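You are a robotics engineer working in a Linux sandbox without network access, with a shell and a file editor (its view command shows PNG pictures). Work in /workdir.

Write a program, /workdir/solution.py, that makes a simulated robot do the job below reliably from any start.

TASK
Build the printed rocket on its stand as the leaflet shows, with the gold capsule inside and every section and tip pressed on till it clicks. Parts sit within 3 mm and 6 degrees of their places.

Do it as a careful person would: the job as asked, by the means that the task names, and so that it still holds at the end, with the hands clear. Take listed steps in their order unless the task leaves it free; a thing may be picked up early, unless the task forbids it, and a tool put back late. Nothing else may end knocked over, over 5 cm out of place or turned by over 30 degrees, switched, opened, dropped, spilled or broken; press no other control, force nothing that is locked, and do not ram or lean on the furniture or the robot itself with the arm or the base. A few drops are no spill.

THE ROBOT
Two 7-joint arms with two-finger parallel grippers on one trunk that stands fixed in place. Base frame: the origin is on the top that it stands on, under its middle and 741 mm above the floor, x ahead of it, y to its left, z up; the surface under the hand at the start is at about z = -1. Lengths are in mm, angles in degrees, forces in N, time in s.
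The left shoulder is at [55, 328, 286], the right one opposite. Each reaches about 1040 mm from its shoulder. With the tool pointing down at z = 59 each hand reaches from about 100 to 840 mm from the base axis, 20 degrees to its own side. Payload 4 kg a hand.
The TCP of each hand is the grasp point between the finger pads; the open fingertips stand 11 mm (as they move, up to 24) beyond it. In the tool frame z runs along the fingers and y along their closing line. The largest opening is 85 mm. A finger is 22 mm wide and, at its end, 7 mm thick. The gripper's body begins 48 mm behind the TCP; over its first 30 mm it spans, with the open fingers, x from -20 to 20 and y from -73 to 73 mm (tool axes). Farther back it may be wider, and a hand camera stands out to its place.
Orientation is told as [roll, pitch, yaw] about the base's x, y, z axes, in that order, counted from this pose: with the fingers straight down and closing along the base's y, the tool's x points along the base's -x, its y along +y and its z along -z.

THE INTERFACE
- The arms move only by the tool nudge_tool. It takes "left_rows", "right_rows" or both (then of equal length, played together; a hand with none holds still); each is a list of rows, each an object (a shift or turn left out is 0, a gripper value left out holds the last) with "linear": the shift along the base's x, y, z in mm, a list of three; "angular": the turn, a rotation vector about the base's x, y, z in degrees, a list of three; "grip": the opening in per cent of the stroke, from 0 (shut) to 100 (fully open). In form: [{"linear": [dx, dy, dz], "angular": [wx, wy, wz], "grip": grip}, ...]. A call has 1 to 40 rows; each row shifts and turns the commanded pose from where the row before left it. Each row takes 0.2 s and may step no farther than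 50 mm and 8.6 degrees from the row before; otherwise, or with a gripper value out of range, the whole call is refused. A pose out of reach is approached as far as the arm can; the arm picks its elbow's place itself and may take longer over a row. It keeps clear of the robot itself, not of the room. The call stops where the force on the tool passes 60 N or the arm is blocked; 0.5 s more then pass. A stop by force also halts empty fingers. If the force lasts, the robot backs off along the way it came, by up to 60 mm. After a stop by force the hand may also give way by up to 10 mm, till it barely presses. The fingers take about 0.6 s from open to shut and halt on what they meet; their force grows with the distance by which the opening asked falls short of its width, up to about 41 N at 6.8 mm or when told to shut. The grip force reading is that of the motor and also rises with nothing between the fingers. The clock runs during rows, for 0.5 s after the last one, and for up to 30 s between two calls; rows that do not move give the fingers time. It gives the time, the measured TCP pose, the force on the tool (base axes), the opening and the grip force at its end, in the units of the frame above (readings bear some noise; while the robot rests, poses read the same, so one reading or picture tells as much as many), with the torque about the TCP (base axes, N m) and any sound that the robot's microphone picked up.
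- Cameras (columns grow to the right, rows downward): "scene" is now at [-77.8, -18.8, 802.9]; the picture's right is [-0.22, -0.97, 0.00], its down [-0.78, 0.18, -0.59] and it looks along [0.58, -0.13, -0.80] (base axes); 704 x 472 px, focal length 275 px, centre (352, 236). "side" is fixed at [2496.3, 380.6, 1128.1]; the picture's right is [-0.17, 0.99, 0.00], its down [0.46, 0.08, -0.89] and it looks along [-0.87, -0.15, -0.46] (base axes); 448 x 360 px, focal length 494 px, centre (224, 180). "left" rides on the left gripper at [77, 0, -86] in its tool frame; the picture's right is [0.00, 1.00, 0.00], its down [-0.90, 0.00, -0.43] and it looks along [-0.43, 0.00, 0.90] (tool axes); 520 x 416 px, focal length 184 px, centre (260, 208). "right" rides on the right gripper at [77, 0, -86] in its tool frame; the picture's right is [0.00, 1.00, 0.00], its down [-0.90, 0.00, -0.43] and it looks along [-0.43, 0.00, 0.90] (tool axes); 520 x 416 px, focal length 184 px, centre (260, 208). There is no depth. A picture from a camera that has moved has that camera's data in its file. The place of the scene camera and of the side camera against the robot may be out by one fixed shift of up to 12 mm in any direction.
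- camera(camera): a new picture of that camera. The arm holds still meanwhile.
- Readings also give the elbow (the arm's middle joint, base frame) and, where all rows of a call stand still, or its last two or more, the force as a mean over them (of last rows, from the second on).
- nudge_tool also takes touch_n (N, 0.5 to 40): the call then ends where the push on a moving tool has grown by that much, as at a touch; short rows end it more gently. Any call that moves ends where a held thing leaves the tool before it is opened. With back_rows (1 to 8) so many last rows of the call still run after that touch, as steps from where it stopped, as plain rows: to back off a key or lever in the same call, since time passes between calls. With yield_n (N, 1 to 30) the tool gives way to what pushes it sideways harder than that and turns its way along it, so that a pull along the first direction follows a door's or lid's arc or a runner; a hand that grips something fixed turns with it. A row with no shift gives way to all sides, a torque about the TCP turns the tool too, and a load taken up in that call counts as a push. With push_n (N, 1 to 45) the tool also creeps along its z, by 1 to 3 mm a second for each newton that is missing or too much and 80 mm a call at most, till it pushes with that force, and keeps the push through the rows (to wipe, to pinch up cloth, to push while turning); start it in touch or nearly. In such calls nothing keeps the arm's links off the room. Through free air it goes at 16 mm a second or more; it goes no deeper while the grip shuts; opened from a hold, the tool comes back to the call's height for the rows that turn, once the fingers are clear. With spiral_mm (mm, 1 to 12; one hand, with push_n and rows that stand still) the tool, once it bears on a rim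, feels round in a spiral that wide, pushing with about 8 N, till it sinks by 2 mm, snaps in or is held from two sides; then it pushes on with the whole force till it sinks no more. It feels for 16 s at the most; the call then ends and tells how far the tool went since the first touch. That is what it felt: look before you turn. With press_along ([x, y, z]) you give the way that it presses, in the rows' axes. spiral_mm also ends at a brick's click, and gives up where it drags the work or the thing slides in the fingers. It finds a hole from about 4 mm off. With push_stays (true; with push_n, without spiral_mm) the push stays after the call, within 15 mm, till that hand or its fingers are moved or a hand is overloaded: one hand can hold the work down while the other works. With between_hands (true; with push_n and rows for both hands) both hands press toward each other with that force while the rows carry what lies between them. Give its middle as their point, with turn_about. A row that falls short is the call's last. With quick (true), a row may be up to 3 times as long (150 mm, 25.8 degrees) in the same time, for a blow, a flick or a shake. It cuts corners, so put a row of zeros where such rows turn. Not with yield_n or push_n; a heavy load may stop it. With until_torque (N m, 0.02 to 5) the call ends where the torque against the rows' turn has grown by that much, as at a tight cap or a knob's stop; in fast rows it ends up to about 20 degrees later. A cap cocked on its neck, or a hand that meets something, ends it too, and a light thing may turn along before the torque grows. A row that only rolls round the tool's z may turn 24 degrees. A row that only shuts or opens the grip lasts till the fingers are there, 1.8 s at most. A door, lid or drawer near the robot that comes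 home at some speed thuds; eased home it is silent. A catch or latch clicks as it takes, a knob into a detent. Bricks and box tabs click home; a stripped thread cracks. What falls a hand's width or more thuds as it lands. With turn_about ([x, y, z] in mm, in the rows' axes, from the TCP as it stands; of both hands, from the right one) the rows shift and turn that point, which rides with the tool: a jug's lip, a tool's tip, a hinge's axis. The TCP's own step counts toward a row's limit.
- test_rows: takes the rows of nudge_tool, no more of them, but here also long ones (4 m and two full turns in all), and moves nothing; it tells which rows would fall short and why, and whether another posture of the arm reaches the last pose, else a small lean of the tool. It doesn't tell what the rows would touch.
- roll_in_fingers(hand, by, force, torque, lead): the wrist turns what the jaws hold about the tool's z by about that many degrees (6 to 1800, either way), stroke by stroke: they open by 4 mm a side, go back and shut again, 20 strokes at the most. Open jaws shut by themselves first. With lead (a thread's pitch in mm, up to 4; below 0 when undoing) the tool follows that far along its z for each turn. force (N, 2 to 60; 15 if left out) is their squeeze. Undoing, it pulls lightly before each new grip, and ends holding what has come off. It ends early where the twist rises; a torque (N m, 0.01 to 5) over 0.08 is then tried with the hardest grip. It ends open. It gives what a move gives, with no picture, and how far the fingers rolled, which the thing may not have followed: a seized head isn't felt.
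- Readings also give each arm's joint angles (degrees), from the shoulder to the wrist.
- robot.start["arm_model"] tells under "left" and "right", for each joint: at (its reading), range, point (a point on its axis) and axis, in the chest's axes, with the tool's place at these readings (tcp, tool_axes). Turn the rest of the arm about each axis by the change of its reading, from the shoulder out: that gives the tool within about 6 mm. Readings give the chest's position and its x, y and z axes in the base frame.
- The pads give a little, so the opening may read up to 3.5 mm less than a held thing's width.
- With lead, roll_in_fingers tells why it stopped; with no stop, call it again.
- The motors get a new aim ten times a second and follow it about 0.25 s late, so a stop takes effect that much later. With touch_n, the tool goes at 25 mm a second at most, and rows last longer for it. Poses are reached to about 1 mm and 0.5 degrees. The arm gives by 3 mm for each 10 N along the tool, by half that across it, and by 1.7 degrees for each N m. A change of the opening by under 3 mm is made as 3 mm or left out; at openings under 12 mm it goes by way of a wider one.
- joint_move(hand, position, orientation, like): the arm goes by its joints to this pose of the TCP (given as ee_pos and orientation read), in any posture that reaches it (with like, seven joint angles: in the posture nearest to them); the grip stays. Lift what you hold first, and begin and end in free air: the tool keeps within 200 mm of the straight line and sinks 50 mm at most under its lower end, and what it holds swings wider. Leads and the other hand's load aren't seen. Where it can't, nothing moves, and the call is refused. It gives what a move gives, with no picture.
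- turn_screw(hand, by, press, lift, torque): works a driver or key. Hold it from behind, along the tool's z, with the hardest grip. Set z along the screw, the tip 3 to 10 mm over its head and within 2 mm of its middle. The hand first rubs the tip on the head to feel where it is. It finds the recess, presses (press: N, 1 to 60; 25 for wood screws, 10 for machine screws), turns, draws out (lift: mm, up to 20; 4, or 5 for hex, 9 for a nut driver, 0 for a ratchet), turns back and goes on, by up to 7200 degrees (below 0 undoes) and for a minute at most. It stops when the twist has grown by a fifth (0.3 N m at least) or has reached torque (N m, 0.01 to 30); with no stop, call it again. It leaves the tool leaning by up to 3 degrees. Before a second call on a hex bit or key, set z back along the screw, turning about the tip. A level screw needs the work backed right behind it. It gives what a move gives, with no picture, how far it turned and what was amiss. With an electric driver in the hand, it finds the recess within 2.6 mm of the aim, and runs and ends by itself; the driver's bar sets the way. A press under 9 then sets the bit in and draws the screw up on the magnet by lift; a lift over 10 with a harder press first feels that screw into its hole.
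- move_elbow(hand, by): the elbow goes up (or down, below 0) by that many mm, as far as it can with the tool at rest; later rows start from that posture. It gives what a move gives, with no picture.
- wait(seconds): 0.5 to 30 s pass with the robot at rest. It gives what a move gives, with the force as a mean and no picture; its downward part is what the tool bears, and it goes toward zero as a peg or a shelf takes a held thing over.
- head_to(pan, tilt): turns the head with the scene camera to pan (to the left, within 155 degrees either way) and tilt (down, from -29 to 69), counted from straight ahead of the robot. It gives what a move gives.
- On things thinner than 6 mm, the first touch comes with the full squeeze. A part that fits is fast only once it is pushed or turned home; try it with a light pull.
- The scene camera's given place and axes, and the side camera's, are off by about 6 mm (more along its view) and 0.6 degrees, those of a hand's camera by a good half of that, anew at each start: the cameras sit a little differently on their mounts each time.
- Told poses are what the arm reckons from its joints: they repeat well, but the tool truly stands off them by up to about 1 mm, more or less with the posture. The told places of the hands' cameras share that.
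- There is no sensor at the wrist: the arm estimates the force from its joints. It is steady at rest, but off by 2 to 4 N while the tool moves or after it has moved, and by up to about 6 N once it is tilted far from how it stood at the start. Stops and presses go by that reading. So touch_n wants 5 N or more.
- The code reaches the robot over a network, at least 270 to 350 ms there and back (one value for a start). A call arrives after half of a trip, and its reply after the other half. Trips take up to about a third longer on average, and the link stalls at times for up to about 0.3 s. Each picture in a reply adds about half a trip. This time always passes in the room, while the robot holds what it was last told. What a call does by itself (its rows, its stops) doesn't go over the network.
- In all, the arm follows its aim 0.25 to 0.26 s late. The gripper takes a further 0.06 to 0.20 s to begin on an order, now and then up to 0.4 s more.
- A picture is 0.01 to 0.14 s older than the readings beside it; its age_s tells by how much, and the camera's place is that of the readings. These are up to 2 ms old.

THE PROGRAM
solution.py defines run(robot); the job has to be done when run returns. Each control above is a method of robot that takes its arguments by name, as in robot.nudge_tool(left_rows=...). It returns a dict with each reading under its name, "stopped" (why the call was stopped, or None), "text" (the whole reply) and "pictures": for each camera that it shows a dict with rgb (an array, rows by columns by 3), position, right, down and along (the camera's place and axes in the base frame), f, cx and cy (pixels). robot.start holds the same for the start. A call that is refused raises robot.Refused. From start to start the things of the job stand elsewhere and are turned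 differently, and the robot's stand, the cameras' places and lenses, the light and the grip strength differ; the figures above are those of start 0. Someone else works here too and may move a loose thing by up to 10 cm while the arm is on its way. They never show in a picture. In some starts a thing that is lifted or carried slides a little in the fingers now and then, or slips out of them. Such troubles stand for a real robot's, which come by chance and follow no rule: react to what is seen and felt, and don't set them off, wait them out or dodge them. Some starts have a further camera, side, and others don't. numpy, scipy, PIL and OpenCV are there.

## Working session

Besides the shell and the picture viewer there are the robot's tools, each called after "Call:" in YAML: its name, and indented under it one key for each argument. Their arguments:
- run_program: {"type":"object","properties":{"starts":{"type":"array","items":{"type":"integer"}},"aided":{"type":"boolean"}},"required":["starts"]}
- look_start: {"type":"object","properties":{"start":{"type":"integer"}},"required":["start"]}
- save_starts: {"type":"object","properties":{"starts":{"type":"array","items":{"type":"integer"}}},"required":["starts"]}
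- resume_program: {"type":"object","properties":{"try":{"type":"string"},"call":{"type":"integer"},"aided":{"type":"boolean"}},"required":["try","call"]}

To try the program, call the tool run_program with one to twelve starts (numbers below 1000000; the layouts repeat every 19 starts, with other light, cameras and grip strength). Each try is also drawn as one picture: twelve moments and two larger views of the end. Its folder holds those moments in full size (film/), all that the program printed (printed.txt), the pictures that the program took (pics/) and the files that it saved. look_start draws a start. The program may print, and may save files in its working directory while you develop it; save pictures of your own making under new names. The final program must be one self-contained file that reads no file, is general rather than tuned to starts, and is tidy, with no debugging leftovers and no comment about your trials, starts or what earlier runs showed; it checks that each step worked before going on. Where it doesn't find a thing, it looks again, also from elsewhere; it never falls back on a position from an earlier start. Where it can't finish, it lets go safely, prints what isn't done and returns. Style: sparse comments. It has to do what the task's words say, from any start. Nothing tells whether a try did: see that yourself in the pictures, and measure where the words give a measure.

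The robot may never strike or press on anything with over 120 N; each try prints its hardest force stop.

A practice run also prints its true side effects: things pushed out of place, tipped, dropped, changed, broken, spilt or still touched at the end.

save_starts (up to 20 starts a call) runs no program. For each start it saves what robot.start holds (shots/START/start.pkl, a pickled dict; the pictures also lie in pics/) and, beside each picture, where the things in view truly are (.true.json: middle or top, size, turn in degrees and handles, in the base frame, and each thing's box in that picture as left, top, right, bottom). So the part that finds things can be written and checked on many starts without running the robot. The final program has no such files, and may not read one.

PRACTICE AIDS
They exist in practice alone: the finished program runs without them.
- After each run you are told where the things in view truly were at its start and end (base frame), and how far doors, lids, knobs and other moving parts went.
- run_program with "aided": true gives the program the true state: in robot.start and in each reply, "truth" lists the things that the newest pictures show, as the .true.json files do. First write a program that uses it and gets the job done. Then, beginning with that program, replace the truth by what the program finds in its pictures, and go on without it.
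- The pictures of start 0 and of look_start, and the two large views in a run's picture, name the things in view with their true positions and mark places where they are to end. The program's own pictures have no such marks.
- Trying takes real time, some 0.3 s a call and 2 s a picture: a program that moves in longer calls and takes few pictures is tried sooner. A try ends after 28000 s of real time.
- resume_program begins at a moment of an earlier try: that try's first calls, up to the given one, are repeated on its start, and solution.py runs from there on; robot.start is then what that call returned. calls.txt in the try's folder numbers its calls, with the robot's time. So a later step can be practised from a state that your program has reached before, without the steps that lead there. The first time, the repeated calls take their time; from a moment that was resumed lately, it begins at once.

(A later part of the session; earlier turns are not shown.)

```bash
cd /workdir/dev && wc -l src/*.py && cat mk.sh && cat src/a_base.py src/b_shape.py src/c_parts.py
```

```text
   84 src/a_base.py
   80 src/b_shape.py
   69 src/c_parts.py
  211 src/d_fit.py
   72 src/e_arm.py
   67 src/f_space.py
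  228 src/g_rig.py
  265 src/h_scene.py
  139 src/i_plan.py
  629 src/j_job.py
 1844 total
#!/bin/bash
cd /workdir/dev; cat src/*.py rec.py "$@" > ../solution.py; python3 -c "exec(open('../solution.py').read())"
"""Builds the model rocket on its stand. Lengths are in mm, angles in degrees, forces in N."""
import collections
import functools
import itertools
import warnings

import cv2
import numpy as np
from scipy import ndimage
from scipy.sparse.csgraph import dijkstra
from scipy.spatial import ConvexHull, cKDTree
from scipy.spatial.transform import Rotation

warnings.filterwarnings("ignore", message="Gimbal lock")

X, Y, Z = np.eye(3)
HANDS = ("right", "left")
TOOL_DOWN = np.diag([-1.0, 1.0, -1.0])


class Failed(Exception):
    """A step that could not be done."""


def unit(v):
    v = np.asarray(v, float)
    return v / np.maximum(np.linalg.norm(v, axis=-1, keepdims=True), 1e-12)


def norm(v):
    return np.linalg.norm(v, axis=-1)


def lattice(*axes):
    return np.array(list(itertools.product(*axes)), float)


def wrap(angle, period=360.0):
    return (angle + period / 2) % period - period / 2


def rot(axis, degrees):
    x, y, z = axis
    k = np.array([[0, -z, y], [z, 0, -x], [-y, x, 0.0]])
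    a = np.radians(degrees)[..., None, None]
    return np.eye(3) + np.sin(a) * k + (1 - np.cos(a)) * (k @ k)


def from_rotvec(v):
    return Rotation.from_rotvec(v, degrees=True).as_matrix()


def to_rotvec(R):
    return Rotation.from_matrix(R).as_rotvec(degrees=True)


def angle_between(a, b):
    return np.degrees(np.arccos(np.clip(np.sum(unit(a) * unit(b), -1), -1, 1)))


def heading(v):
    return np.degrees(np.arctan2(v[1], v[0]))


def pose(p=(0, 0, 0), R=np.eye(3)):
    T = np.eye(4)
    T[:3, :3], T[:3, 3] = R, p
    return T


def inv(T):
    return pose(-T[:3, :3].T @ T[:3, 3], T[:3, :3].T)


def apply(T, points):
    return np.asarray(points, float) @ T[:3, :3].T + T[:3, 3]


def shifted(T, d):
    return pose(T[:3, 3] + d, T[:3, :3])


def turned(axis, degrees):
    return pose(R=rot(axis, degrees))


# ---------------------------------------------------------------- shapes

def box(x, y, z):
    return [(a, b, c) for a in x for b in y for c in z]


def segment(a, b, spacing=1.5):
    a, b = np.array(a, float), np.array(b, float)
    n = max(2, int(norm(b - a) / spacing + 0.37))
    t = np.linspace(0, 1, 2 * n + 1)[1::2, None]
    return a + t * (b - a), np.tile(unit(b - a), (n, 1))


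def ring(r, z, x=0.0, y=0.0):
    a = np.linspace(0, 2 * np.pi, int(np.clip(3 * r + 0.37, 20, 120)), endpoint=False)
    c, s = np.cos(a), np.sin(a)
    return np.stack([x + r * c, y + r * s, z + 0 * a], 1), np.stack([-s, c, 0 * a], 1)


class Shape:
    """A union of lathed bodies (x, y, [(radius, height), ...]) and convex blocks, with further drawn edges."""

    def __init__(self, lathes=(), blocks=(), marks=()):
        self.lathes = [(np.array([x, y, 0.0]), np.array(p, float)) for x, y, p in lathes]
        self.hulls = [ConvexHull(np.array(b, float)) for b in blocks]
        edges, self.pieces, self.flanks = list(marks), [h.points for h in self.hulls], []
        for c, p in self.lathes:
            way = unit(np.diff(np.vstack([(0, p[0, 1]), p, (0, p[-1, 1])]), axis=0))
            edges += [ring(r, z, *c[:2]) for (r, z), a, b in zip(p, way, way[1:]) if a @ b < 0.9 and r > 2]
            steps = [i + 1 for i in range(len(p) - 1) if p[i, 1] == p[i + 1, 1]]
            for part in np.split(p, steps):
                self.pieces.append(np.vstack([ring(1, 0)[0] * r + c + z * Z for r, z in part]))
                self.pieces[-1] = np.vstack([self.pieces[-1]] + [ring(r, z, *c[:2])[0] for r, z in part if r > 8])
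                for a, b in zip(part, part[1:]):
                    if b[1] - a[1] > 1.6:
                        q, t = segment((a[0], 0, a[1]), (b[0], 0, b[1]))
                        self.flanks.append(np.column_stack([np.tile(c[:2], (len(q), 1)), q[:, ::2], t[:, 0] / t[:, 2]]))
        for h in self.hulls:
            for i, (tri, near) in enumerate(zip(h.simplices, h.neighbors)):
                edges += [segment(*h.points[np.delete(tri, k)]) for k, j in enumerate(near)
                          if j > i and h.equations[i, :3] @ h.equations[j, :3] < 0.95]
        self.points, self.tangents = (np.vstack(e) for e in zip(*edges))
        self.planes = [np.unique(h.equations.round(5), axis=0) for h in self.hulls]
        self.corners = np.vstack(self.pieces)
        self.low, self.high = self.corners.min(0), self.corners.max(0)
        self.middle, self.radius = (self.low + self.high) / 2, norm(self.high - self.low) / 2

    def edges(self, eye):
        """Edge points and their tangents, with the outline of the round flanks as seen from eye."""
        points, tangents = [self.points], [self.tangents]
        if self.flanks:
            x, y, r, z, slope = np.vstack(self.flanks).T
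            c = (r + slope * (eye[2] - z)) / np.maximum(np.hypot(eye[0] - x, eye[1] - y), 1e-6)
            for side in (1, -1):
                a = np.arctan2(eye[1] - y, eye[0] - x) + side * np.arccos(np.clip(c, -1, 1))
                points.append(np.stack([x + r * np.cos(a), y + r * np.sin(a), z], 1)[abs(c) < 1])
                tangents.append(unit(np.stack([slope * np.cos(a), slope * np.sin(a), 1 + 0 * a], 1))[abs(c) < 1])
        return np.vstack(points), np.vstack(tangents)

    def inside(self, q, depth):
        hit = np.zeros(len(q), bool)
        for c, p in self.lathes:
            r = np.minimum(*(np.interp(q[:, 2] + d, p[:, 1], p[:, 0], 0, 0) for d in (depth, -depth)))
            hit |= np.hypot(q[:, 0] - c[0], q[:, 1] - c[1]) < r - depth
        for e in self.planes:
            hit |= (q @ e[:, :3].T + e[:, 3]).max(1) < -depth
        return hit

    def hides(self, points, eye, depth=0.25):
        way = unit(eye - points)
        with np.errstate(divide="ignore", invalid="ignore"):
            t = np.sort([(self.low + min(depth, 0) - points) / way, (self.high - min(depth, 0) - points) / way], 0)
        a, b = np.maximum(np.nanmax(t[0], 1), 0.8), np.minimum(np.nanmin(t[1], 1), norm(eye - points))
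        hidden = a < b
        t = a[hidden, None] + (b - a)[hidden, None] * np.linspace(0, 1, 28) ** 1.6
        q = points[hidden, None] + way[hidden, None] * t[..., None]
        hidden[hidden] = self.inside(q.reshape(-1, 3), depth).reshape(t.shape).any(1)
        return hidden


def section(height, radius=22, peg=11, peg_height=8, bevel=0.7, marks=()):
    top = height + peg_height
    return Shape([(0, 0, [(radius - bevel, 0), (radius, bevel), (radius, height - bevel), (radius - bevel, height),
                          (peg, height), (peg, top - 1.2), (peg - 1.2, top)])],
                 marks=[ring(peg + 1, 0), *marks])


def cone(shank, height, radii, hole):
    return Shape([(0, 0, [(radii[0], 0), *zip(radii, np.linspace(shank, height, len(radii)))])], marks=[ring(hole, 0)])


def slot_edges():
    path = np.array([(21.9, 0, 6), (21.9, 2.3, 6), (21.9, 2.3, 50), (17.8, 2.3, 50), (17.8, 4.3, 50), (13.2, 4.3, 50),
                     (13.2, 0, 50)])
    paths = [path * (1, side, 1) @ rot(Z, turn).T for turn in (0, 90, 180, 270) for side in (1, -1)]
    return [segment(a, b, 1.2) for p in paths for a, b in zip(p, p[1:])]


PIN = 38.5 / 2 ** 0.5
SHAPES = {
    "stand": Shape([(0, 0, [(62, 1), (62, 9.8), (60, 12), (18, 12), (18, 20.9), (16.9, 22)]),
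                    *[(k, k, [(9, 12), (9, 21), (8, 22), (5, 22), (5, 37), (4, 38)]) for k in (PIN, -PIN)]],
                   [box((-8, 8), (-8, 8), (22, 34.4)) + box((-6.4, 6.4), (-6.4, 6.4), (36,))]),
    "tail": section(50, bevel=0.01, marks=slot_edges()),
    "fin": Shape(blocks=[box((0, 4), (-4, 4), (0, 43.5)),
                         box((4, 46.5), (-2, 2), (0, 20)) + box((4, 20.5), (-2, 2), (43.5,))]),
    "collar": section(13),
    "booster": section(62, 11, 6, 7, 0.4),
    "tip": cone(7, 27.3, [11, 10.85, 10.3, 9.1, 7.1, 4.4, 0.8], 7),
    "tank": section(36),
    "band": section(13),
    "cabin": section(26, marks=[ring(7.7, 34)]),
    "capsule": Shape([(0, 0, [(6.35, 0), (7.15, 0.8), (7.15, 19), (3.8, 24)])]),
    "nose": cone(14, 55.7, [22, 21.7, 20.1, 17.2, 13.2, 7.8, 1.2], 12),
}
COLOURS = {"stand": "dark", "nose": "red", "fin": "red", "tank": "blue", "booster": "orange", "tip": "green",
           "band": "yellow", "capsule": "gold", "collar": "dark", "tail": "white", "cabin": "white"}
COUNTS = {**dict.fromkeys(COLOURS, 1), "fin": 4, "booster": 2, "tip": 2}
RESTS = {**{kind: [rot(Y, tilt) for tilt in (0, 90, 180)] for kind in COLOURS},
         "stand": [np.eye(3)], "capsule": [np.eye(3), rot(Y, 90)], "tip": [rot(Y, 114), np.eye(3)],
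         "nose": [rot(Y, 92), np.eye(3)], "fin": [np.eye(3), rot(Y, -90), *(rot(Y, 2.7) @ rot(X, a) for a in (90, -90))]}
# Per part: the top of the flank that can be held, and how much of that flank has to stay free to seat it.
FLANKS = {"tail": (50, 26), "collar": (13, 1.5), "tank": (36, 10), "band": (13, 1.5), "cabin": (26, 4),
          "booster": (62, 48), "capsule": (19, 10), "tip": (13, 0), "nose": (22, 1.5), "fin": (43.5, 17)}
RACK_HEIGHT = 4.2
RACK = Shape(blocks=[box((-5, 53), (-21, 21), (-4, 0.5)), box((7, 44), (-7, 7), (0, 10))])
SLOPE = rot(Y, -60) @ X
LEAFLET = Shape(blocks=[box((-8, 215), (-222, 222), (0,)) + box((152, 165), (-222, 222), (272,))])
MOUNT_SPREAD = [4, 4, 6, 0.4, 0.4, 0.4]
GAMMA = 2.2
CONTRAST = np.array([[0.3, 0.5, 0.2], [0.8, -0.8, 0], [0.35, 0.35, -0.7]])


def fingertip(opening):
    """How far the fingertips stand beyond the TCP."""
    return np.sqrt(57.15 ** 2 - (opening / 2 - 5.4) ** 2) - 32.5


@functools.lru_cache(None)
def gripper(opening):
    end, blocks = fingertip(opening), [box((-38, 38), (-38, 38), (-130, -75)) + box((-18, 18), (-30, 30), (-48,))]
    for side in (1, -1):
        pad, back, outer, knuckle = side * (opening / 2 + np.array([0, 7, 13, 27]))
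        blocks += [box((-11, 11), (pad, back), (end - 38, end)) + box((-9, 9), (outer,), (end - 38, end - 6)),
                   box((-14, 14), (pad + 3 * side, knuckle), (end - 50, end - 38))
                   + box((-20, 20), (8 * side, 68 * side), (-85, -75))]
    return Shape(blocks=blocks)
```

```bash
cd /workdir/dev && cat src/d_fit.py src/e_arm.py
```

```text
# ---------------------------------------------------------------- fitting shapes to pictures

class Body:
    """A shape at a pose, in the base frame or, while a hand holds it, in that tool's frame."""

    def __init__(self, kind, T, hand=None):
        self.kind, self.T, self.hand = kind, T, hand
        self.shape = SHAPES[kind] if isinstance(kind, str) else kind
        self.score = self.seen = self.gain = self.quality = 0.0
        self.sure = False

    @property
    def p(self):
        return self.T[:3, 3]

    @property
    def axis(self):
        return self.T[:3, 2]

    def moved(self, T):
        return Body(self.kind, T, self.hand)


class View:
    def __init__(self, hand, picture, tool, opening):
        self.hand, self.tool, self.opening = hand, tool, round(opening)
        self.f, self.centre = picture["f"], np.array([picture["cx"], picture["cy"]]) - 0.5
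        self.rgb = np.ascontiguousarray(picture["rgb"], np.uint8)
        self.size = np.array(self.rgb.shape[1::-1])
        self.drift, self.held = np.zeros(3), []

    def pixels(self, q):
        return self.centre + self.f * q[..., :2] / np.maximum(q[..., 2:], 1e-3)

    def colours(self):
        """Which pixels have each colour, judged against the table around them."""
        hsv = cv2.cvtColor(cv2.GaussianBlur(np.float32(self.rgb / 255), (0, 0), 0.7), cv2.COLOR_RGB2HSV)
        hue, sat, val = wrap(hsv[..., 0] - 120) + 120, hsv[..., 1], hsv[..., 2]
        wood = (hue > 10) & (hue < 62) & (sat > 0.2) & (sat < 0.66) & (val > 0.45)
        table = np.where(wood[..., None], hsv, np.median(hsv[wood], 0) if wood.any() else (0, 0.4, 0.8))[2::4, 2::4]
        table_sat, table_val = (cv2.resize(cv2.medianBlur(np.uint8(255 * table[..., k]), 25), self.size) / 255 for k in (1, 2))
        vivid = sat > table_sat + 0.12
        return {"red": (hue > -25) & (hue < 14) & (sat > 0.46), "orange": (hue > 13) & (hue < 34) & vivid,
                "gold": (hue > 26) & (hue < 52) & vivid, "yellow": (hue > 30) & (hue < 60) & vivid,
                "green": (hue > 80) & (hue < 175) & (sat > 0.28), "blue": (hue > 190) & (hue < 250) & (sat > 0.26),
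                "white": (sat < table_sat - 0.08) & (val > 0.55 * table_val),
                "dark": (sat < 0.33) & (val < np.where(sat < 0.15, 0.7, 0.55) * table_val), "wood": wood}

    def light(self):
        return np.float32(self.rgb / 255) ** GAMMA

    @staticmethod
    def sample(uv, image):
        uv = uv.astype(np.float32)
        return np.maximum(cv2.remap(image, uv[..., 0], uv[..., 1], cv2.INTER_CUBIC, borderMode=cv2.BORDER_REPLICATE), 0)


class Sight:
    """The hand cameras' true mounts and the parts' common scale, and the fits that use and refine them."""

    def __init__(self, mounts):
        self.mounts, self.scale = dict(mounts), 1.0

    def camera(self, view):
        return shifted(view.tool @ self.mounts[view.hand], view.drift)

    def project(self, view, points):
        return view.pixels(apply(inv(self.camera(view)), points))

    def size_of(self, body):
        return self.scale if isinstance(body.kind, str) else 1.0

    def to_camera(self, view, body):
        """The matrix that takes the shape's own points into the camera's frame."""
        M = inv(self.mounts[view.hand] if body.hand else self.camera(view)) @ body.T
        M[:3, :3] *= self.size_of(body)
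        return M

    def mask(self, view, bodies, zoom=1, origin=(0, 0), size=None):
        image = np.zeros((view.size if size is None else size)[::-1] * zoom, np.uint8)
        for body in bodies:
            M = self.to_camera(view, body)
            for piece in body.shape.pieces:
                q = apply(M, piece)
                ahead, behind = q[q[:, 2] > 10, None], q[q[:, 2] <= 10]
                if len(ahead):
                    cuts = ahead + (behind - ahead) * (ahead[..., 2:] - 10) / (ahead - behind)[..., 2:]
                    uv = (view.pixels(np.hstack([ahead, cuts]).reshape(-1, 3)) - origin + 0.5) * zoom - 0.5
                    cv2.fillConvexPoly(image, cv2.convexHull(np.int32(np.clip(uv, -2e4, 2e4) * 16)), 1, shift=4)
        return image

    def visible_edges(self, view, body, others):
        """Visible edge points (shape frame), their picture normals and which of them lie on the outline."""
        M = self.to_camera(view, body)
        eye = np.linalg.inv(M)[:3, 3]
        points, tangents = body.shape.edges(eye)
        q = apply(M, points)
        uv = view.pixels(q)
        along = view.pixels(q + tangents @ M[:3, :3].T * 0.1) - uv
        keep = (q[:, 2] > 10) & (uv > 4).all(1) & (uv < view.size - 5).all(1) & (norm(along) > 0.02 * view.f / q[:, 2])
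        keep[keep] = ~body.shape.hides(points[keep], eye)
        for other in others:
            if other is not body and keep.any() and other.hand in (None, view.hand):
                N = self.to_camera(view, other)
                a, b = apply(M, body.shape.middle), apply(N, other.shape.middle)
                if norm(unit(a) - unit(b)) < 1.3 * (body.shape.radius / norm(a) + other.shape.radius / norm(b)):
                    N = np.linalg.inv(N)
                    exact = other.hand == body.hand and isinstance(other.kind, str)
                    keep[keep] = ~other.shape.hides(apply(N, q[keep]), N[:3, 3], 0.25 if exact else -1.2)
        points, uv, normals = points[keep], uv[keep], unit(along[keep]) @ np.array([[0, 1], [-1, 0]])
        if len(points) < 3:
            return points[:0], normals[:0], np.zeros(0, bool)
        origin = np.floor(uv.min(0)) - 3
        mask = self.mask(view, [body], 4, origin, np.int32(uv.max(0) - origin + 4))
        plus, minus = (mask[tuple(np.int32((uv + d * normals - origin + 0.5) * 4).T[::-1])] for d in (0.6, -0.6))
        normals[plus > minus] *= -1
        outline = plus != minus
        pairs = cKDTree(uv).query_pairs(3.0, output_type="ndarray")
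        i, j = np.vstack([pairs, pairs[:, ::-1]]).T
        gap = abs(np.sum((uv[j] - uv[i]) * normals[i], 1))
        crowded = np.zeros(len(uv), bool)
        crowded[i[(abs(np.sum(normals[i] * normals[j], 1)) > 0.9) & (gap < 2.2) & outline[j]]] = True
        keep = outline | ~crowded
        return points[keep], normals[keep], outline[keep]

    def match(self, view, body, edges, reach):
        """Finds each edge in the picture along its normal; gives the pixels found and their weights."""
        points, normals, outline = edges
        uv = view.pixels(apply(self.to_camera(view, body), points))
        steps = np.arange(-reach - 1.5, reach + 1.6, 0.5)
        line = uv[:, None] + steps[:, None] * normals[:, None]
        side = (normals @ np.array([[0, 1], [-1, 0]]))[:, None]
        profile = sum(view.sample(line + k * side, view.light) for k in (-0.9, 0, 0.9)) / 3
        strength, shown = (norm(ndimage.gaussian_filter1d((p[:, 2:] - p[:, :-2]) @ CONTRAST.T, 0.8, axis=1))
                           for p in (255 * profile, 255 * profile ** (1 / GAMMA)))
        a, b, c = strength[:, :-2], strength[:, 1:-1], strength[:, 2:]
        at = steps[2:-2] + 0.25 * np.clip((a - c) / np.minimum(a - 2 * b + c, -1e-6), -1, 1)
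        peaks = np.where((b >= a) & (b > c), shown[:, 1:-1], 0)
        if COLOURS[body.kind] not in ("white", "dark"):
            own = np.minimum(view.sample(line, np.float32(view.colours[COLOURS[body.kind]])), 1)
            peaks[outline] *= np.minimum((0.5 + 0.75 * own[:, :-4]) * (1 - 0.5 * own[:, 4:]), 1)[outline]
        rows, best = np.arange(len(uv)), np.argmax(peaks * np.exp(-0.5 * (at / (0.8 * reach)) ** 2), 1)
        peak = peaks[rows, best]
        weight = peak ** 2 / (peak ** 2 + 9.0 ** 2) * np.where(outline, 1.0, 0.5)
        return uv + at[rows, best, None] * normals, weight

    def fit(self, pairs, slack, others=(), reaches=(5, 3, 2, 1.5, 1.5), camera=None, scale=0.0, drift=0):
        """Moves bodies onto their edges in the (view, body) pairs.

        slack gives the prior spread of each free body, or tuple of bodies that move as one: three shifts and three turns.
        camera (six spreads), scale and drift free the mount, the parts' scale and each view's own place.
        """
        views = list(dict.fromkeys(v for v, _ in pairs))
        slack = {key if isinstance(key, tuple) else (key,): spread for key, spread in slack.items()}
        spreads = {**slack, **{v: np.ones(3) * drift for v in views if drift}, "scale": [scale], "swell": [0.08]}
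        if camera is not None:
            spreads["camera"] = camera
        ends = np.cumsum([len(s) for s in spreads.values()])
        slot = {key: slice(e - len(s), e) for (key, s), e in zip(spreads.items(), ends)}
        prior = 1 / np.maximum(np.concatenate(list(spreads.values())), 1e-5) ** 2
        total = np.zeros(len(prior))
        for reach in reaches:
            found = []
            for view, body in pairs:
                edges = self.visible_edges(view, body, [*others, Body(gripper(view.opening), np.eye(4), view.hand)])
                if len(edges[0]):
                    found.append((view, body, edges, *self.match(view, body, edges, reach)))
            for _ in range(3):
                H, g, tally = np.diag(prior), -prior * total, {b: np.array([0, 1e-9]) for _, b in pairs}
                for view, body, (points, normals, outline), seen, weight in found:
                    M = self.to_camera(view, body)
                    q = apply(M, points)
                    miss = np.sum((seen - view.pixels(q)) * normals, 1) - total[slot["swell"]] * outline
                    pull = view.f / q[:, 2:] * np.column_stack([normals, -np.sum(normals * q[:, :2], 1) / q[:, 2]])
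                    C = (self.mounts[view.hand] if body.hand else self.camera(view))[:3, :3]
                    J = np.zeros((len(q), len(prior)))
                    for group in slack:
                        if body in group:
                            lever = q - self.to_camera(view, group[0])[:3, 3]
                            J[:, slot[group]] = np.hstack([pull @ C.T, np.radians(np.cross(lever, pull) @ C.T)])
                    if camera is not None:
                        J[:, slot["camera"]] = -np.hstack([pull, np.radians(np.cross(q, pull))])
                    if drift and not body.hand:
                        J[:, slot[view]] = -pull @ C.T
                    if isinstance(body.kind, str):
                        J[:, slot["scale"]] = np.sum((q - M[:3, 3]) * pull, 1, keepdims=True) / self.scale
                    J[:, slot["swell"]] = outline[:, None]
                    w = weight / (1 + (miss / (0.3 * reach)) ** 2) ** 2
                    H += J.T @ (J * w[:, None]) / 0.6
                    g += J.T @ (w * miss) / 0.6
                    tally[body] += np.sum(weight * np.exp(-0.5 * (miss / 0.6) ** 2)), np.sum(np.where(outline, 1, 0.5))
                step = np.linalg.solve(H, g)
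                total += step
                for key, s in slot.items():
                    if isinstance(key, tuple):
                        move = pose(key[0].p + step[s][:3], from_rotvec(step[s][3:])) @ pose(-key[0].p)
                        for body in key:
                            body.T = move @ body.T
                    elif isinstance(key, View):
                        key.drift = key.drift + step[s]
                    elif key == "camera":
                        hand = views[0].hand
                        self.mounts[hand] = self.mounts[hand] @ pose(step[s][:3], from_rotvec(step[s][3:]))
                    elif key == "scale":
                        self.scale += step[s][0]
        for body, (good, count) in tally.items():
            body.score, body.seen = good / count, count


# ---------------------------------------------------------------- kinematics

class Arm:
    """One arm's kinematics, taken back to all joints at zero from the robot's own model of it."""

    SWIVELS = np.arange(-75.0, 76, 15)

    def __init__(self, model, chest):
        points = np.vstack([model["point"], model["tcp"]]) + chest
        axes, tool = unit(model["axis"]), np.array(model["tool_axes"]).T
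        for i in range(6, -1, -1):
            R = rot(axes[i], -model["at"][i])
            points[i + 1:] = points[i] + (points[i + 1:] - points[i]) @ R.T
            axes[i + 1:], tool = axes[i + 1:] @ R.T, R @ tool
        self.points, self.axes, self.zero = points, np.round(axes), np.round(tool)
        self.limits = np.array(model["range"])
        self.shoulder = np.array([*points[0, :2], points[1, 2]])
        self.lengths = np.diff(points[1::2, 2])

    def chain(self, q):
        """The joints' places followed by the TCP, the joints' axes and the tool's axes."""
        R = np.broadcast_to(np.eye(3), q.shape[:-1] + (3, 3))
        points, axes = [np.broadcast_to(self.points[0], q.shape[:-1] + (3,))], []
        for i in range(7):
            R = R @ rot(self.axes[i], q[..., i])
            axes.append(R @ self.axes[i])
            points.append(points[-1] + R @ (self.points[i + 1] - self.points[i]))
        return np.stack(points, -2), np.stack(axes, -2), R @ self.zero

    def tool(self, q):
        points, _, R = self.chain(q)
        return pose(points[7], R)

    def postures(self, T):
        """Joint angles near those that reach T, for several places of the elbow and all four branches."""
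        upper, lower, wrist = self.lengths
        v = T[:3, 3] - wrist * T[:3, 2] - self.shoulder
        d, n = norm(v), unit(v)
        if not upper - lower < d < upper + lower:
            return np.zeros((0, 7))
        bend = np.arccos((d * d - upper ** 2 - lower ** 2) / (2 * upper * lower))
        a = (d * d + upper ** 2 - lower ** 2) / (2 * d)
        elbow = a * n + np.sqrt(upper ** 2 - a * a) * rot(n, self.SWIVELS) @ unit(Z - n * n[2])
        z = elbow / upper
        x = ((v - elbow) / lower - np.cos(bend) * z) / np.sin(bend)
        first = np.stack([x, np.cross(z, x), z], -1)
        last = np.swapaxes(first @ rot(Y, np.degrees(bend)), 1, 2) @ T[:3, :3] @ self.zero.T

        def angles(M, s):
            return np.stack([np.arctan2(s * M[:, 1, 2], s * M[:, 0, 2]), s * np.arccos(np.clip(M[:, 2, 2], -1, 1)),
                             np.arctan2(s * M[:, 2, 1], -s * M[:, 2, 0])], 1)

        q = [np.hstack([angles(first, s), np.full((len(z), 1), bend), angles(last, t)]) for s in (1, -1) for t in (1, -1)]
        return np.degrees(np.vstack(q)) * self.axes.sum(1)

    def solve(self, q, T):
        """The posture next to q that reaches T, or None."""
        for _ in range(20):
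            points, axes, R = self.chain(q)
            miss = np.concatenate([T[:3, 3] - points[7], 5 * to_rotvec(T[:3, :3] @ R.T)])
            if norm(miss) < 0.05:
                return q
            J = np.hstack([np.radians(np.cross(axes, points[7] - points[:7])), 5 * axes]).T
            step = J.T @ np.linalg.solve(J @ J.T + 0.02 * np.eye(6), miss)
            q = q + step / max(1, abs(step).max() / 12)
        return None

    def margin(self, q):
        """Degrees left before a joint's limit, or before the elbow comes too near straight."""
        return np.minimum(np.minimum(q - self.limits[:, 0], self.limits[:, 1] - q).min(-1), q[..., 3] - 14)
```

```bash
cd /workdir/dev && cat src/f_space.py src/g_rig.py
```

```text
# ---------------------------------------------------------------- free space

def disc(x, y, r, z=0.0):
    return ring(1, 0)[0] * r + (x, y, z)


def surface(blocks, spacing):
    points = []
    for block in blocks:
        hull = ConvexHull(block)
        for corners in hull.points[hull.simplices]:
            n = int(norm(corners - np.roll(corners, 1, 0)).max() / spacing) + 1
            points += [corners] + [np.array([(i, j, n - i - j) for i in range(n + 1) for j in range(n + 1 - i)]) @ corners / n]
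    points = np.vstack(points)
    return points[np.unique(np.round(points / (0.7 * spacing)), axis=0, return_index=True)[1]]


@functools.lru_cache(None)
def hand_points(opening):
    """Points on the fingers and on the rest of the hand, with its camera, in the tool frame."""
    palm, pad, link, other_pad, other_link = gripper(opening).pieces
    rest = [palm, link, other_link, box((38, 96), (-22, 22), (-125, -70)), box((-57, -38), (-25, 25), (-118, -72)),
            box((0, 92), (-47, 47), (-178, -132))]
    return np.vstack([pad, other_pad, surface([pad, other_pad], 5)]), np.vstack([*rest, surface(rest, 16)])


@functools.lru_cache(None)
def skins(shape):
    return [np.vstack([piece, surface([piece], max(3, shape.radius / 25))]) for piece in shape.pieces]


class Space:
    """Heights of what stands on the table, widened by four margins, inside an outline that keeps off the walls.

    Shelves may hang over the side of the table that lies beyond the line wall_side (a direction and a distance).
    """

    CORNER, SIZE, MARGINS, CEILING = np.array([-300, -800]), 1600, (1, 2, 7, 18), 718

    def __init__(self, floor, solids, outline, wall_side):
        self.floor, self.maps, terraces = floor, np.full((4, self.SIZE, self.SIZE), floor, np.float32), []
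        for solid in solids:
            z, cells = solid[:, 2], np.int32((solid[:, :2] - self.CORNER)[:, ::-1] * 16)
            levels = np.linspace(z.min(), z.max(), int(np.clip(np.ptp(z) / 5, 1, 28)) + 1)
            terraces += [(top, cv2.convexHull(cells[z >= low])) for low, top in zip(levels, levels[1:]) if top > floor]
        for top, hull in sorted(terraces, key=lambda t: t[0]):
            for heights, margin in zip(self.maps, self.MARGINS):
                cv2.fillConvexPoly(heights, hull, float(top), shift=4)
                cv2.polylines(heights, [hull], True, float(top), 2 * margin - 1, shift=4)
        self.outline, self.wall_side = ConvexHull(outline[:, :2]).equations, wall_side

    def height(self, points, level):
        i = np.clip(np.rint(points[..., :2] - self.CORNER).astype(int), 0, self.SIZE - 1)
        return self.maps[level, i[..., 0], i[..., 1]]

    def above(self, points, level):
        return (points[..., 2] - self.height(points, level)).min(-1)

    def headroom(self, points):
        """Height to spare for travel, which passes over any loose part wherever it may have been put."""
        return np.minimum(self.above(points, 3) - 10, points[..., 2].min(-1) - self.floor - 84)

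    def within(self, points):
        overhead = np.maximum(self.CEILING - points[..., 2], self.wall_side[1] - points @ self.wall_side[0])
        return np.minimum(-(points[..., :2] @ self.outline[:, :2].T + self.outline[:, 2]).max(-1), overhead).min(-1)


# ---------------------------------------------------------------- moving the robot

def tool_axes(yaw, lean=0.0):
    """Fingers down, closing level; a lean above zero points them toward the camera's side and raises it."""
    return rot(Z, yaw) @ rot(Y, lean) @ TOOL_DOWN


def spine(arm, q):
    """Points along the middle of the upper arm (7), the forearm (7) and the wrist and hand (6)."""
    p = arm.chain(q)[0]
    return np.concatenate([np.linspace(p[..., a, :], p[..., b, :], n, axis=-2)[..., skip:, :]
                           for a, b, n, skip in ((1, 3, 9, 2), (3, 5, 8, 1), (5, 7, 7, 1))], -2)


class Rig:
    """The robot's controls, with collision-checked travel."""

    SPOKES = unit([(x, y, z) for x in (-1, 0, 1) for y in (-1, 0, 1) for z in (-1, 0) if x or y or z] + [Z])
    RADII = np.array([70] * 16 + [88, 88, 68, 40])

    def __init__(self, robot):
        self.robot, self.last = robot, robot.start
        chest = np.array(robot.start["chest position"])
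        self.arms = {h: Arm(robot.start["arm_model"][h], chest) for h in HANDS}
        self.mounts = {}
        for h in HANDS:
            model = robot.start["arm_model"][h]
            tool = pose(model["tcp"] + chest, from_rotvec(to_rotvec(np.array(model["tool_axes"]).T)))
            self.mounts[h] = inv(tool) @ self.camera_pose(robot.start["pictures"][h])
        self.random = np.random.default_rng(0)
        self.snapped, self.parked, self.holding = False, {}, None
        self.aims = {h: self.tool(h) for h in HANDS}

    @staticmethod
    def camera_pose(picture):
        return pose(picture["position"], from_rotvec(to_rotvec(np.array([picture[k] for k in ("right", "down", "along")]).T)))

    def joints(self, hand):
        return np.array(self.last[hand + "_joint angles"])

    def tool(self, hand):
        turn = Rotation.from_euler("xyz", self.last[hand + "_orientation"], degrees=True)
        return pose(self.last[hand + "_ee_pos"], turn.as_matrix() @ TOOL_DOWN)

    def opening(self, hand):
        return float(np.clip(self.last[hand + "_opening"], 0, 85))

    def force(self, hand):
        return np.array(self.last.get(hand + "_mean force", self.last[hand + "_contact_force"]))

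    def view(self, hand, picture):
        return View(hand, picture, self.camera_pose(picture) @ inv(self.mounts[hand]), self.opening(hand))

    def look(self, hand):
        return self.view(hand, self.robot.camera(camera=hand)["pictures"][hand])

    def note(self, hand, reply, aim):
        """Takes in a move's reply; gives why the move was cut short, or None."""
        self.last = reply
        stopped = reply["stopped"] or next((line for line in reply["text"].split("\n") if line.startswith("stopped")), None)
        self.aims[hand] = self.tool(hand) if stopped else aim
        self.snapped |= any(word in str(reply.get("heard", "")) for word in ("snap", "click"))
        if self.holding and self.opening(self.holding[0]) < 0.5 * self.holding[1]:
            self.holding = None
            raise Failed("it slipped out of the fingers")
        return stopped

    def line(self, hand, T, step=30.0, settle=0, ease=0, **options):
        """A straight move to the tool pose T; ease sets a slow start and settle adds rows of rest."""
        start = self.aims[hand]
        shift, turn = T[:3, 3] - start[:3, 3], to_rotvec(T[:3, :3] @ start[:3, :3].T)
        n = int(np.clip(np.ceil((1 + ease) * max(norm(shift) / step, norm(turn) / 7)), 1, 40 - settle))
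        rows = [{"linear": (shift * k).tolist(), "angular": (turn * k).tolist()}
                for k in np.diff(np.linspace(0, 1, n + 1) ** (1 + ease))]
        return self.note(hand, self.robot.nudge_tool(**{hand + "_rows": rows + [{}] * settle}, **options), T)

    def shift(self, hand, by, step=30.0, **options):
        return self.line(hand, shifted(self.aims[hand], by), step, **options)

    def grip(self, hand, opening):
        rows = [{"grip": min(100.0, opening / 0.85)}]
        self.note(hand, self.robot.nudge_tool(**{hand + "_rows": rows}), self.aims[hand])

    def give(self, hand):
        """The matrix that takes a force on the tool to the distance by which the arm yields."""
        points, axes, R = self.arms[hand].chain(self.joints(hand))
        levers = np.cross(axes, points[7] - points[:7])
        return R @ np.diag([0.15, 0.15, 0.3]) @ R.T + 5e-7 * levers.T @ levers

    def lower(self, hand, T, step=2.0, touch=6):
        """Goes gently down to the tool pose T; gives the height by which it falls short."""
        self.line(hand, T, step, settle=1, touch_n=touch)
        return self.tool(hand)[2, 3] - T[2, 3]

    def push(self, hand, most, unloaded, depth=np.inf):
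        """Pushes straight down, harder and harder, till it clicks or has sunk by depth; gives how far it sank."""
        goal = self.tool(hand)
        for force in [*np.linspace(0, most, int(most / 6.5) + 2)[1:], most]:
            now, aim = self.tool(hand), self.aims[hand]
            shift = 0.7 * (goal - now)[:3, 3] * (1, 1, 0) - self.give(hand) @ (force * Z + unloaded - self.force(hand))
            if self.snapped or (goal - now)[2, 3] > depth:
                break
            if self.line(hand, pose(aim[:3, 3] + shift, (goal @ inv(now) @ aim)[:3, :3]), 3, settle=3):
                break
        self.unload(hand)
        return (goal - self.tool(hand))[2, 3]

    def unload(self, hand):
        if norm((self.tool(hand) - self.aims[hand])[:3, 3]) > 1.3:
            self.line(hand, self.tool(hand), 6, settle=1)

    def other_spine(self, hand, parked):
        other = HANDS[hand == "right"]
        return spine(self.arms[other], self.parked[other] if parked and other in self.parked else self.joints(other))

    def arm_clearance(self, hand, q, space, parked=True):
        """Room left (mm) between the arm in postures q and the table's things, the walls and the robot itself."""
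        arm = self.arms[hand]
        line = spine(arm, q)
        skin = (line[:, :17, None] + 52 * self.SPOKES).reshape(len(q), -1, 3)
        own = np.concatenate([line[:, :5], np.broadcast_to(np.linspace(arm.shoulder * (1, 1, 0), arm.shoulder, 5), (len(q), 5, 3))], 1)
        return np.min([space.above(skin, 3) - 8, space.within(skin),
                       ((norm(line[:, :, None] - self.other_spine(hand, parked)) - self.RADII).min(2) - self.RADII).min(1),
                       (norm(line[:, 15:, None] - own[:, None]).min(2) - self.RADII[15:]).min(1) - 48], 0)

    def posture(self, hand, T, space, lift=0.0, leeway=0):
        """The cost of the best way to hold the tool at T and to raise it by lift, and that raised posture."""
        arm, top = self.arms[hand], shifted(T, lift * Z)
        q, raised = arm.postures(T), arm.postures(top)
        if not len(q) or not len(raised):
            return np.inf, None
        margin = np.minimum(arm.margin(q), arm.margin(raised))
        now = self.joints(hand)
        keep = (margin > 5 - 2 * leeway) & (abs(q - raised).max(1) < 75) & (q[:, 1] * now[1] > 0) & ((now[1] > 0) | (q[:, 2] * now[2] >= 0))
        if not keep.any():
            return np.inf, None
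        q, margin = q[keep], margin[keep]
        room = np.minimum(self.arm_clearance(hand, q, space), self.arm_clearance(hand, raised[keep], space))
        cost = (np.maximum(0, 25 - margin) + 0.1 * abs(np.tile(arm.SWIVELS, 4))[keep] + 0.06 * abs(q[:, 4])
                + 0.6 * np.maximum(0, 18 - abs(q[:, 5])) + 0.25 * np.maximum(0, 25 - room) + 1e3 * (room < -5 - 10 * leeway)
                + 0.04 * abs(q - now).max(1) + 0.04 * abs(q - now)[:, 2])
        for i in np.argsort(cost)[:3]:
            low = arm.solve(q[i], T) if cost[i] < 1e3 else None
            high = None if low is None else arm.solve(low, top)
            if high is not None:
                both = np.array([low, high])
                if arm.margin(both).min() > 6 - 2 * leeway and self.arm_clearance(hand, both, space).min() > -10 * leeway:
                    return cost[i], high
        return np.inf, None

    def clearance(self, hand, q, space, load):
        points, _, R = self.arms[hand].chain(q)
        skin = points[:, 7:] + load @ np.swapaxes(R, 1, 2)
        return np.min([self.arm_clearance(hand, q, space, False), space.headroom(skin), space.within(skin[:, ::3]),
                       10 * (self.arms[hand].margin(q) - 3)], 0)

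    def route(self, hand, goal, space, load):
        """Postures that lead to goal along free straight lines in joint space."""
        arm, start = self.arms[hand], self.joints(hand)
        nodes, checked = [start, goal], {}
        least = np.minimum(self.clearance(hand, np.array(nodes), space, load) - 2, 0)

        def free(i, j):
            if (i, j) not in checked:
                q = np.linspace(nodes[i], nodes[j], int(norm(nodes[i] - nodes[j]) / 3) + 2)
                allowed = np.linspace(*(least[k] if k < 2 else 0 for k in (i, j)), len(q))
                checked[i, j] = checked[j, i] = all((self.clearance(hand, q[s], space, load) >= allowed[s]).all()
                                                    for s in (slice(None, None, 5), slice(None)))
            return checked[i, j]

        for spread in (0, 5, 10, 20, 25, 30, 35, 45, 50, 60):
            for _ in range(150):
                cost = norm(np.array(nodes)[:, None] - nodes) + 25
                for edge in (e for e in checked if not checked[e]):
                    cost[edge] = np.inf
                before = dijkstra(cost, indices=1, return_predecessors=True)[1]
                if before[0] < 0:
                    break
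                path = [0]
                while path[-1] != 1:
                    path.append(before[path[-1]])
                if all(free(i, j) for i, j in zip(path, path[1:])):
                    return [nodes[i] for i in path[1:]]
            for t, rise, pull in itertools.product((0, 0.3, 0.5, 0.7, 1), (0, 40, 80, 150), (0, 0.25)):
                q = start + t * (goal - start) + self.random.normal(0, spread, 7)
                T = arm.tool(q)
                q = arm.solve(q, shifted(T, (1 + spread / 30) * (rise * Z + pull * ((350, 0, 0) - T[:3, 3]) * (1, 1, 0))))
                if q is not None and min(norm(nodes - q)) > 1 and self.clearance(hand, q[None], space, load)[0] > 0:
                    nodes.append(q)
        raise Failed(f"no free way for the {hand} arm")

    def swing(self, hand, q):
        """One straight line in joint space, in pieces short enough for the robot to keep to it."""
        start, T = self.joints(hand), self.arms[hand].tool(q)
        track = self.arms[hand].chain(np.linspace(start, q, 12))[0][:, 7]
        size, sink = abs(q - start).max(), track[[0, -1], 2].min() - track[:, 2].min()
        if size < 95 and sink < 30 and norm(track - np.linspace(track[0], track[-1], 12)).max() < 130:
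            angles = Rotation.from_matrix(T[:3, :3] @ TOOL_DOWN.T).as_euler("xyz", degrees=True)
            try:
                stopped = self.note(hand, self.robot.joint_move(hand=hand, position=T[:3, 3].tolist(),
                                                                orientation=angles.tolist(), like=q.tolist()), T)
            except self.robot.Refused:
                stopped = self.line(hand, T) if size < 10 else False
            if stopped:
                raise Failed(stopped)
            if stopped is None:
                return
        self.swing(hand, (start + q) / 2)
        self.swing(hand, q)

    def travel(self, hand, goal, space, held=()):
        load = np.vstack([*hand_points(round(self.opening(hand))), *held])
        for q in self.route(hand, goal, space, load):
            self.swing(hand, q)

    def duck(self, hand):
        """Draws a high elbow straight in toward the middle, from under whatever juts out of a wall."""
        arm, q, highest = self.arms[hand], self.joints(hand), Space.CEILING - 55
        T, elbow = arm.tool(q), arm.chain(q)[0][3]
        if elbow[2] > highest + 3:
            options = np.vstack([arm.postures(shifted(T, d)) for d in lattice(range(-40, 81, 20), range(-60, 61, 20), [0])])
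            e = arm.chain(options)[0][:, 3]
            bad = (e[:, 2] > highest) | (abs(e[:, 1]) > abs(elbow[1])) | (options[:, 1] * q[1] < 0) | (arm.margin(options) < 5)
            cost = abs(e[:, 0] - elbow[0]) + 0.5 * abs(options - q).max(1) + 1e3 * bad
            if cost.min() < 100:
                self.swing(hand, options[cost.argmin()])
```

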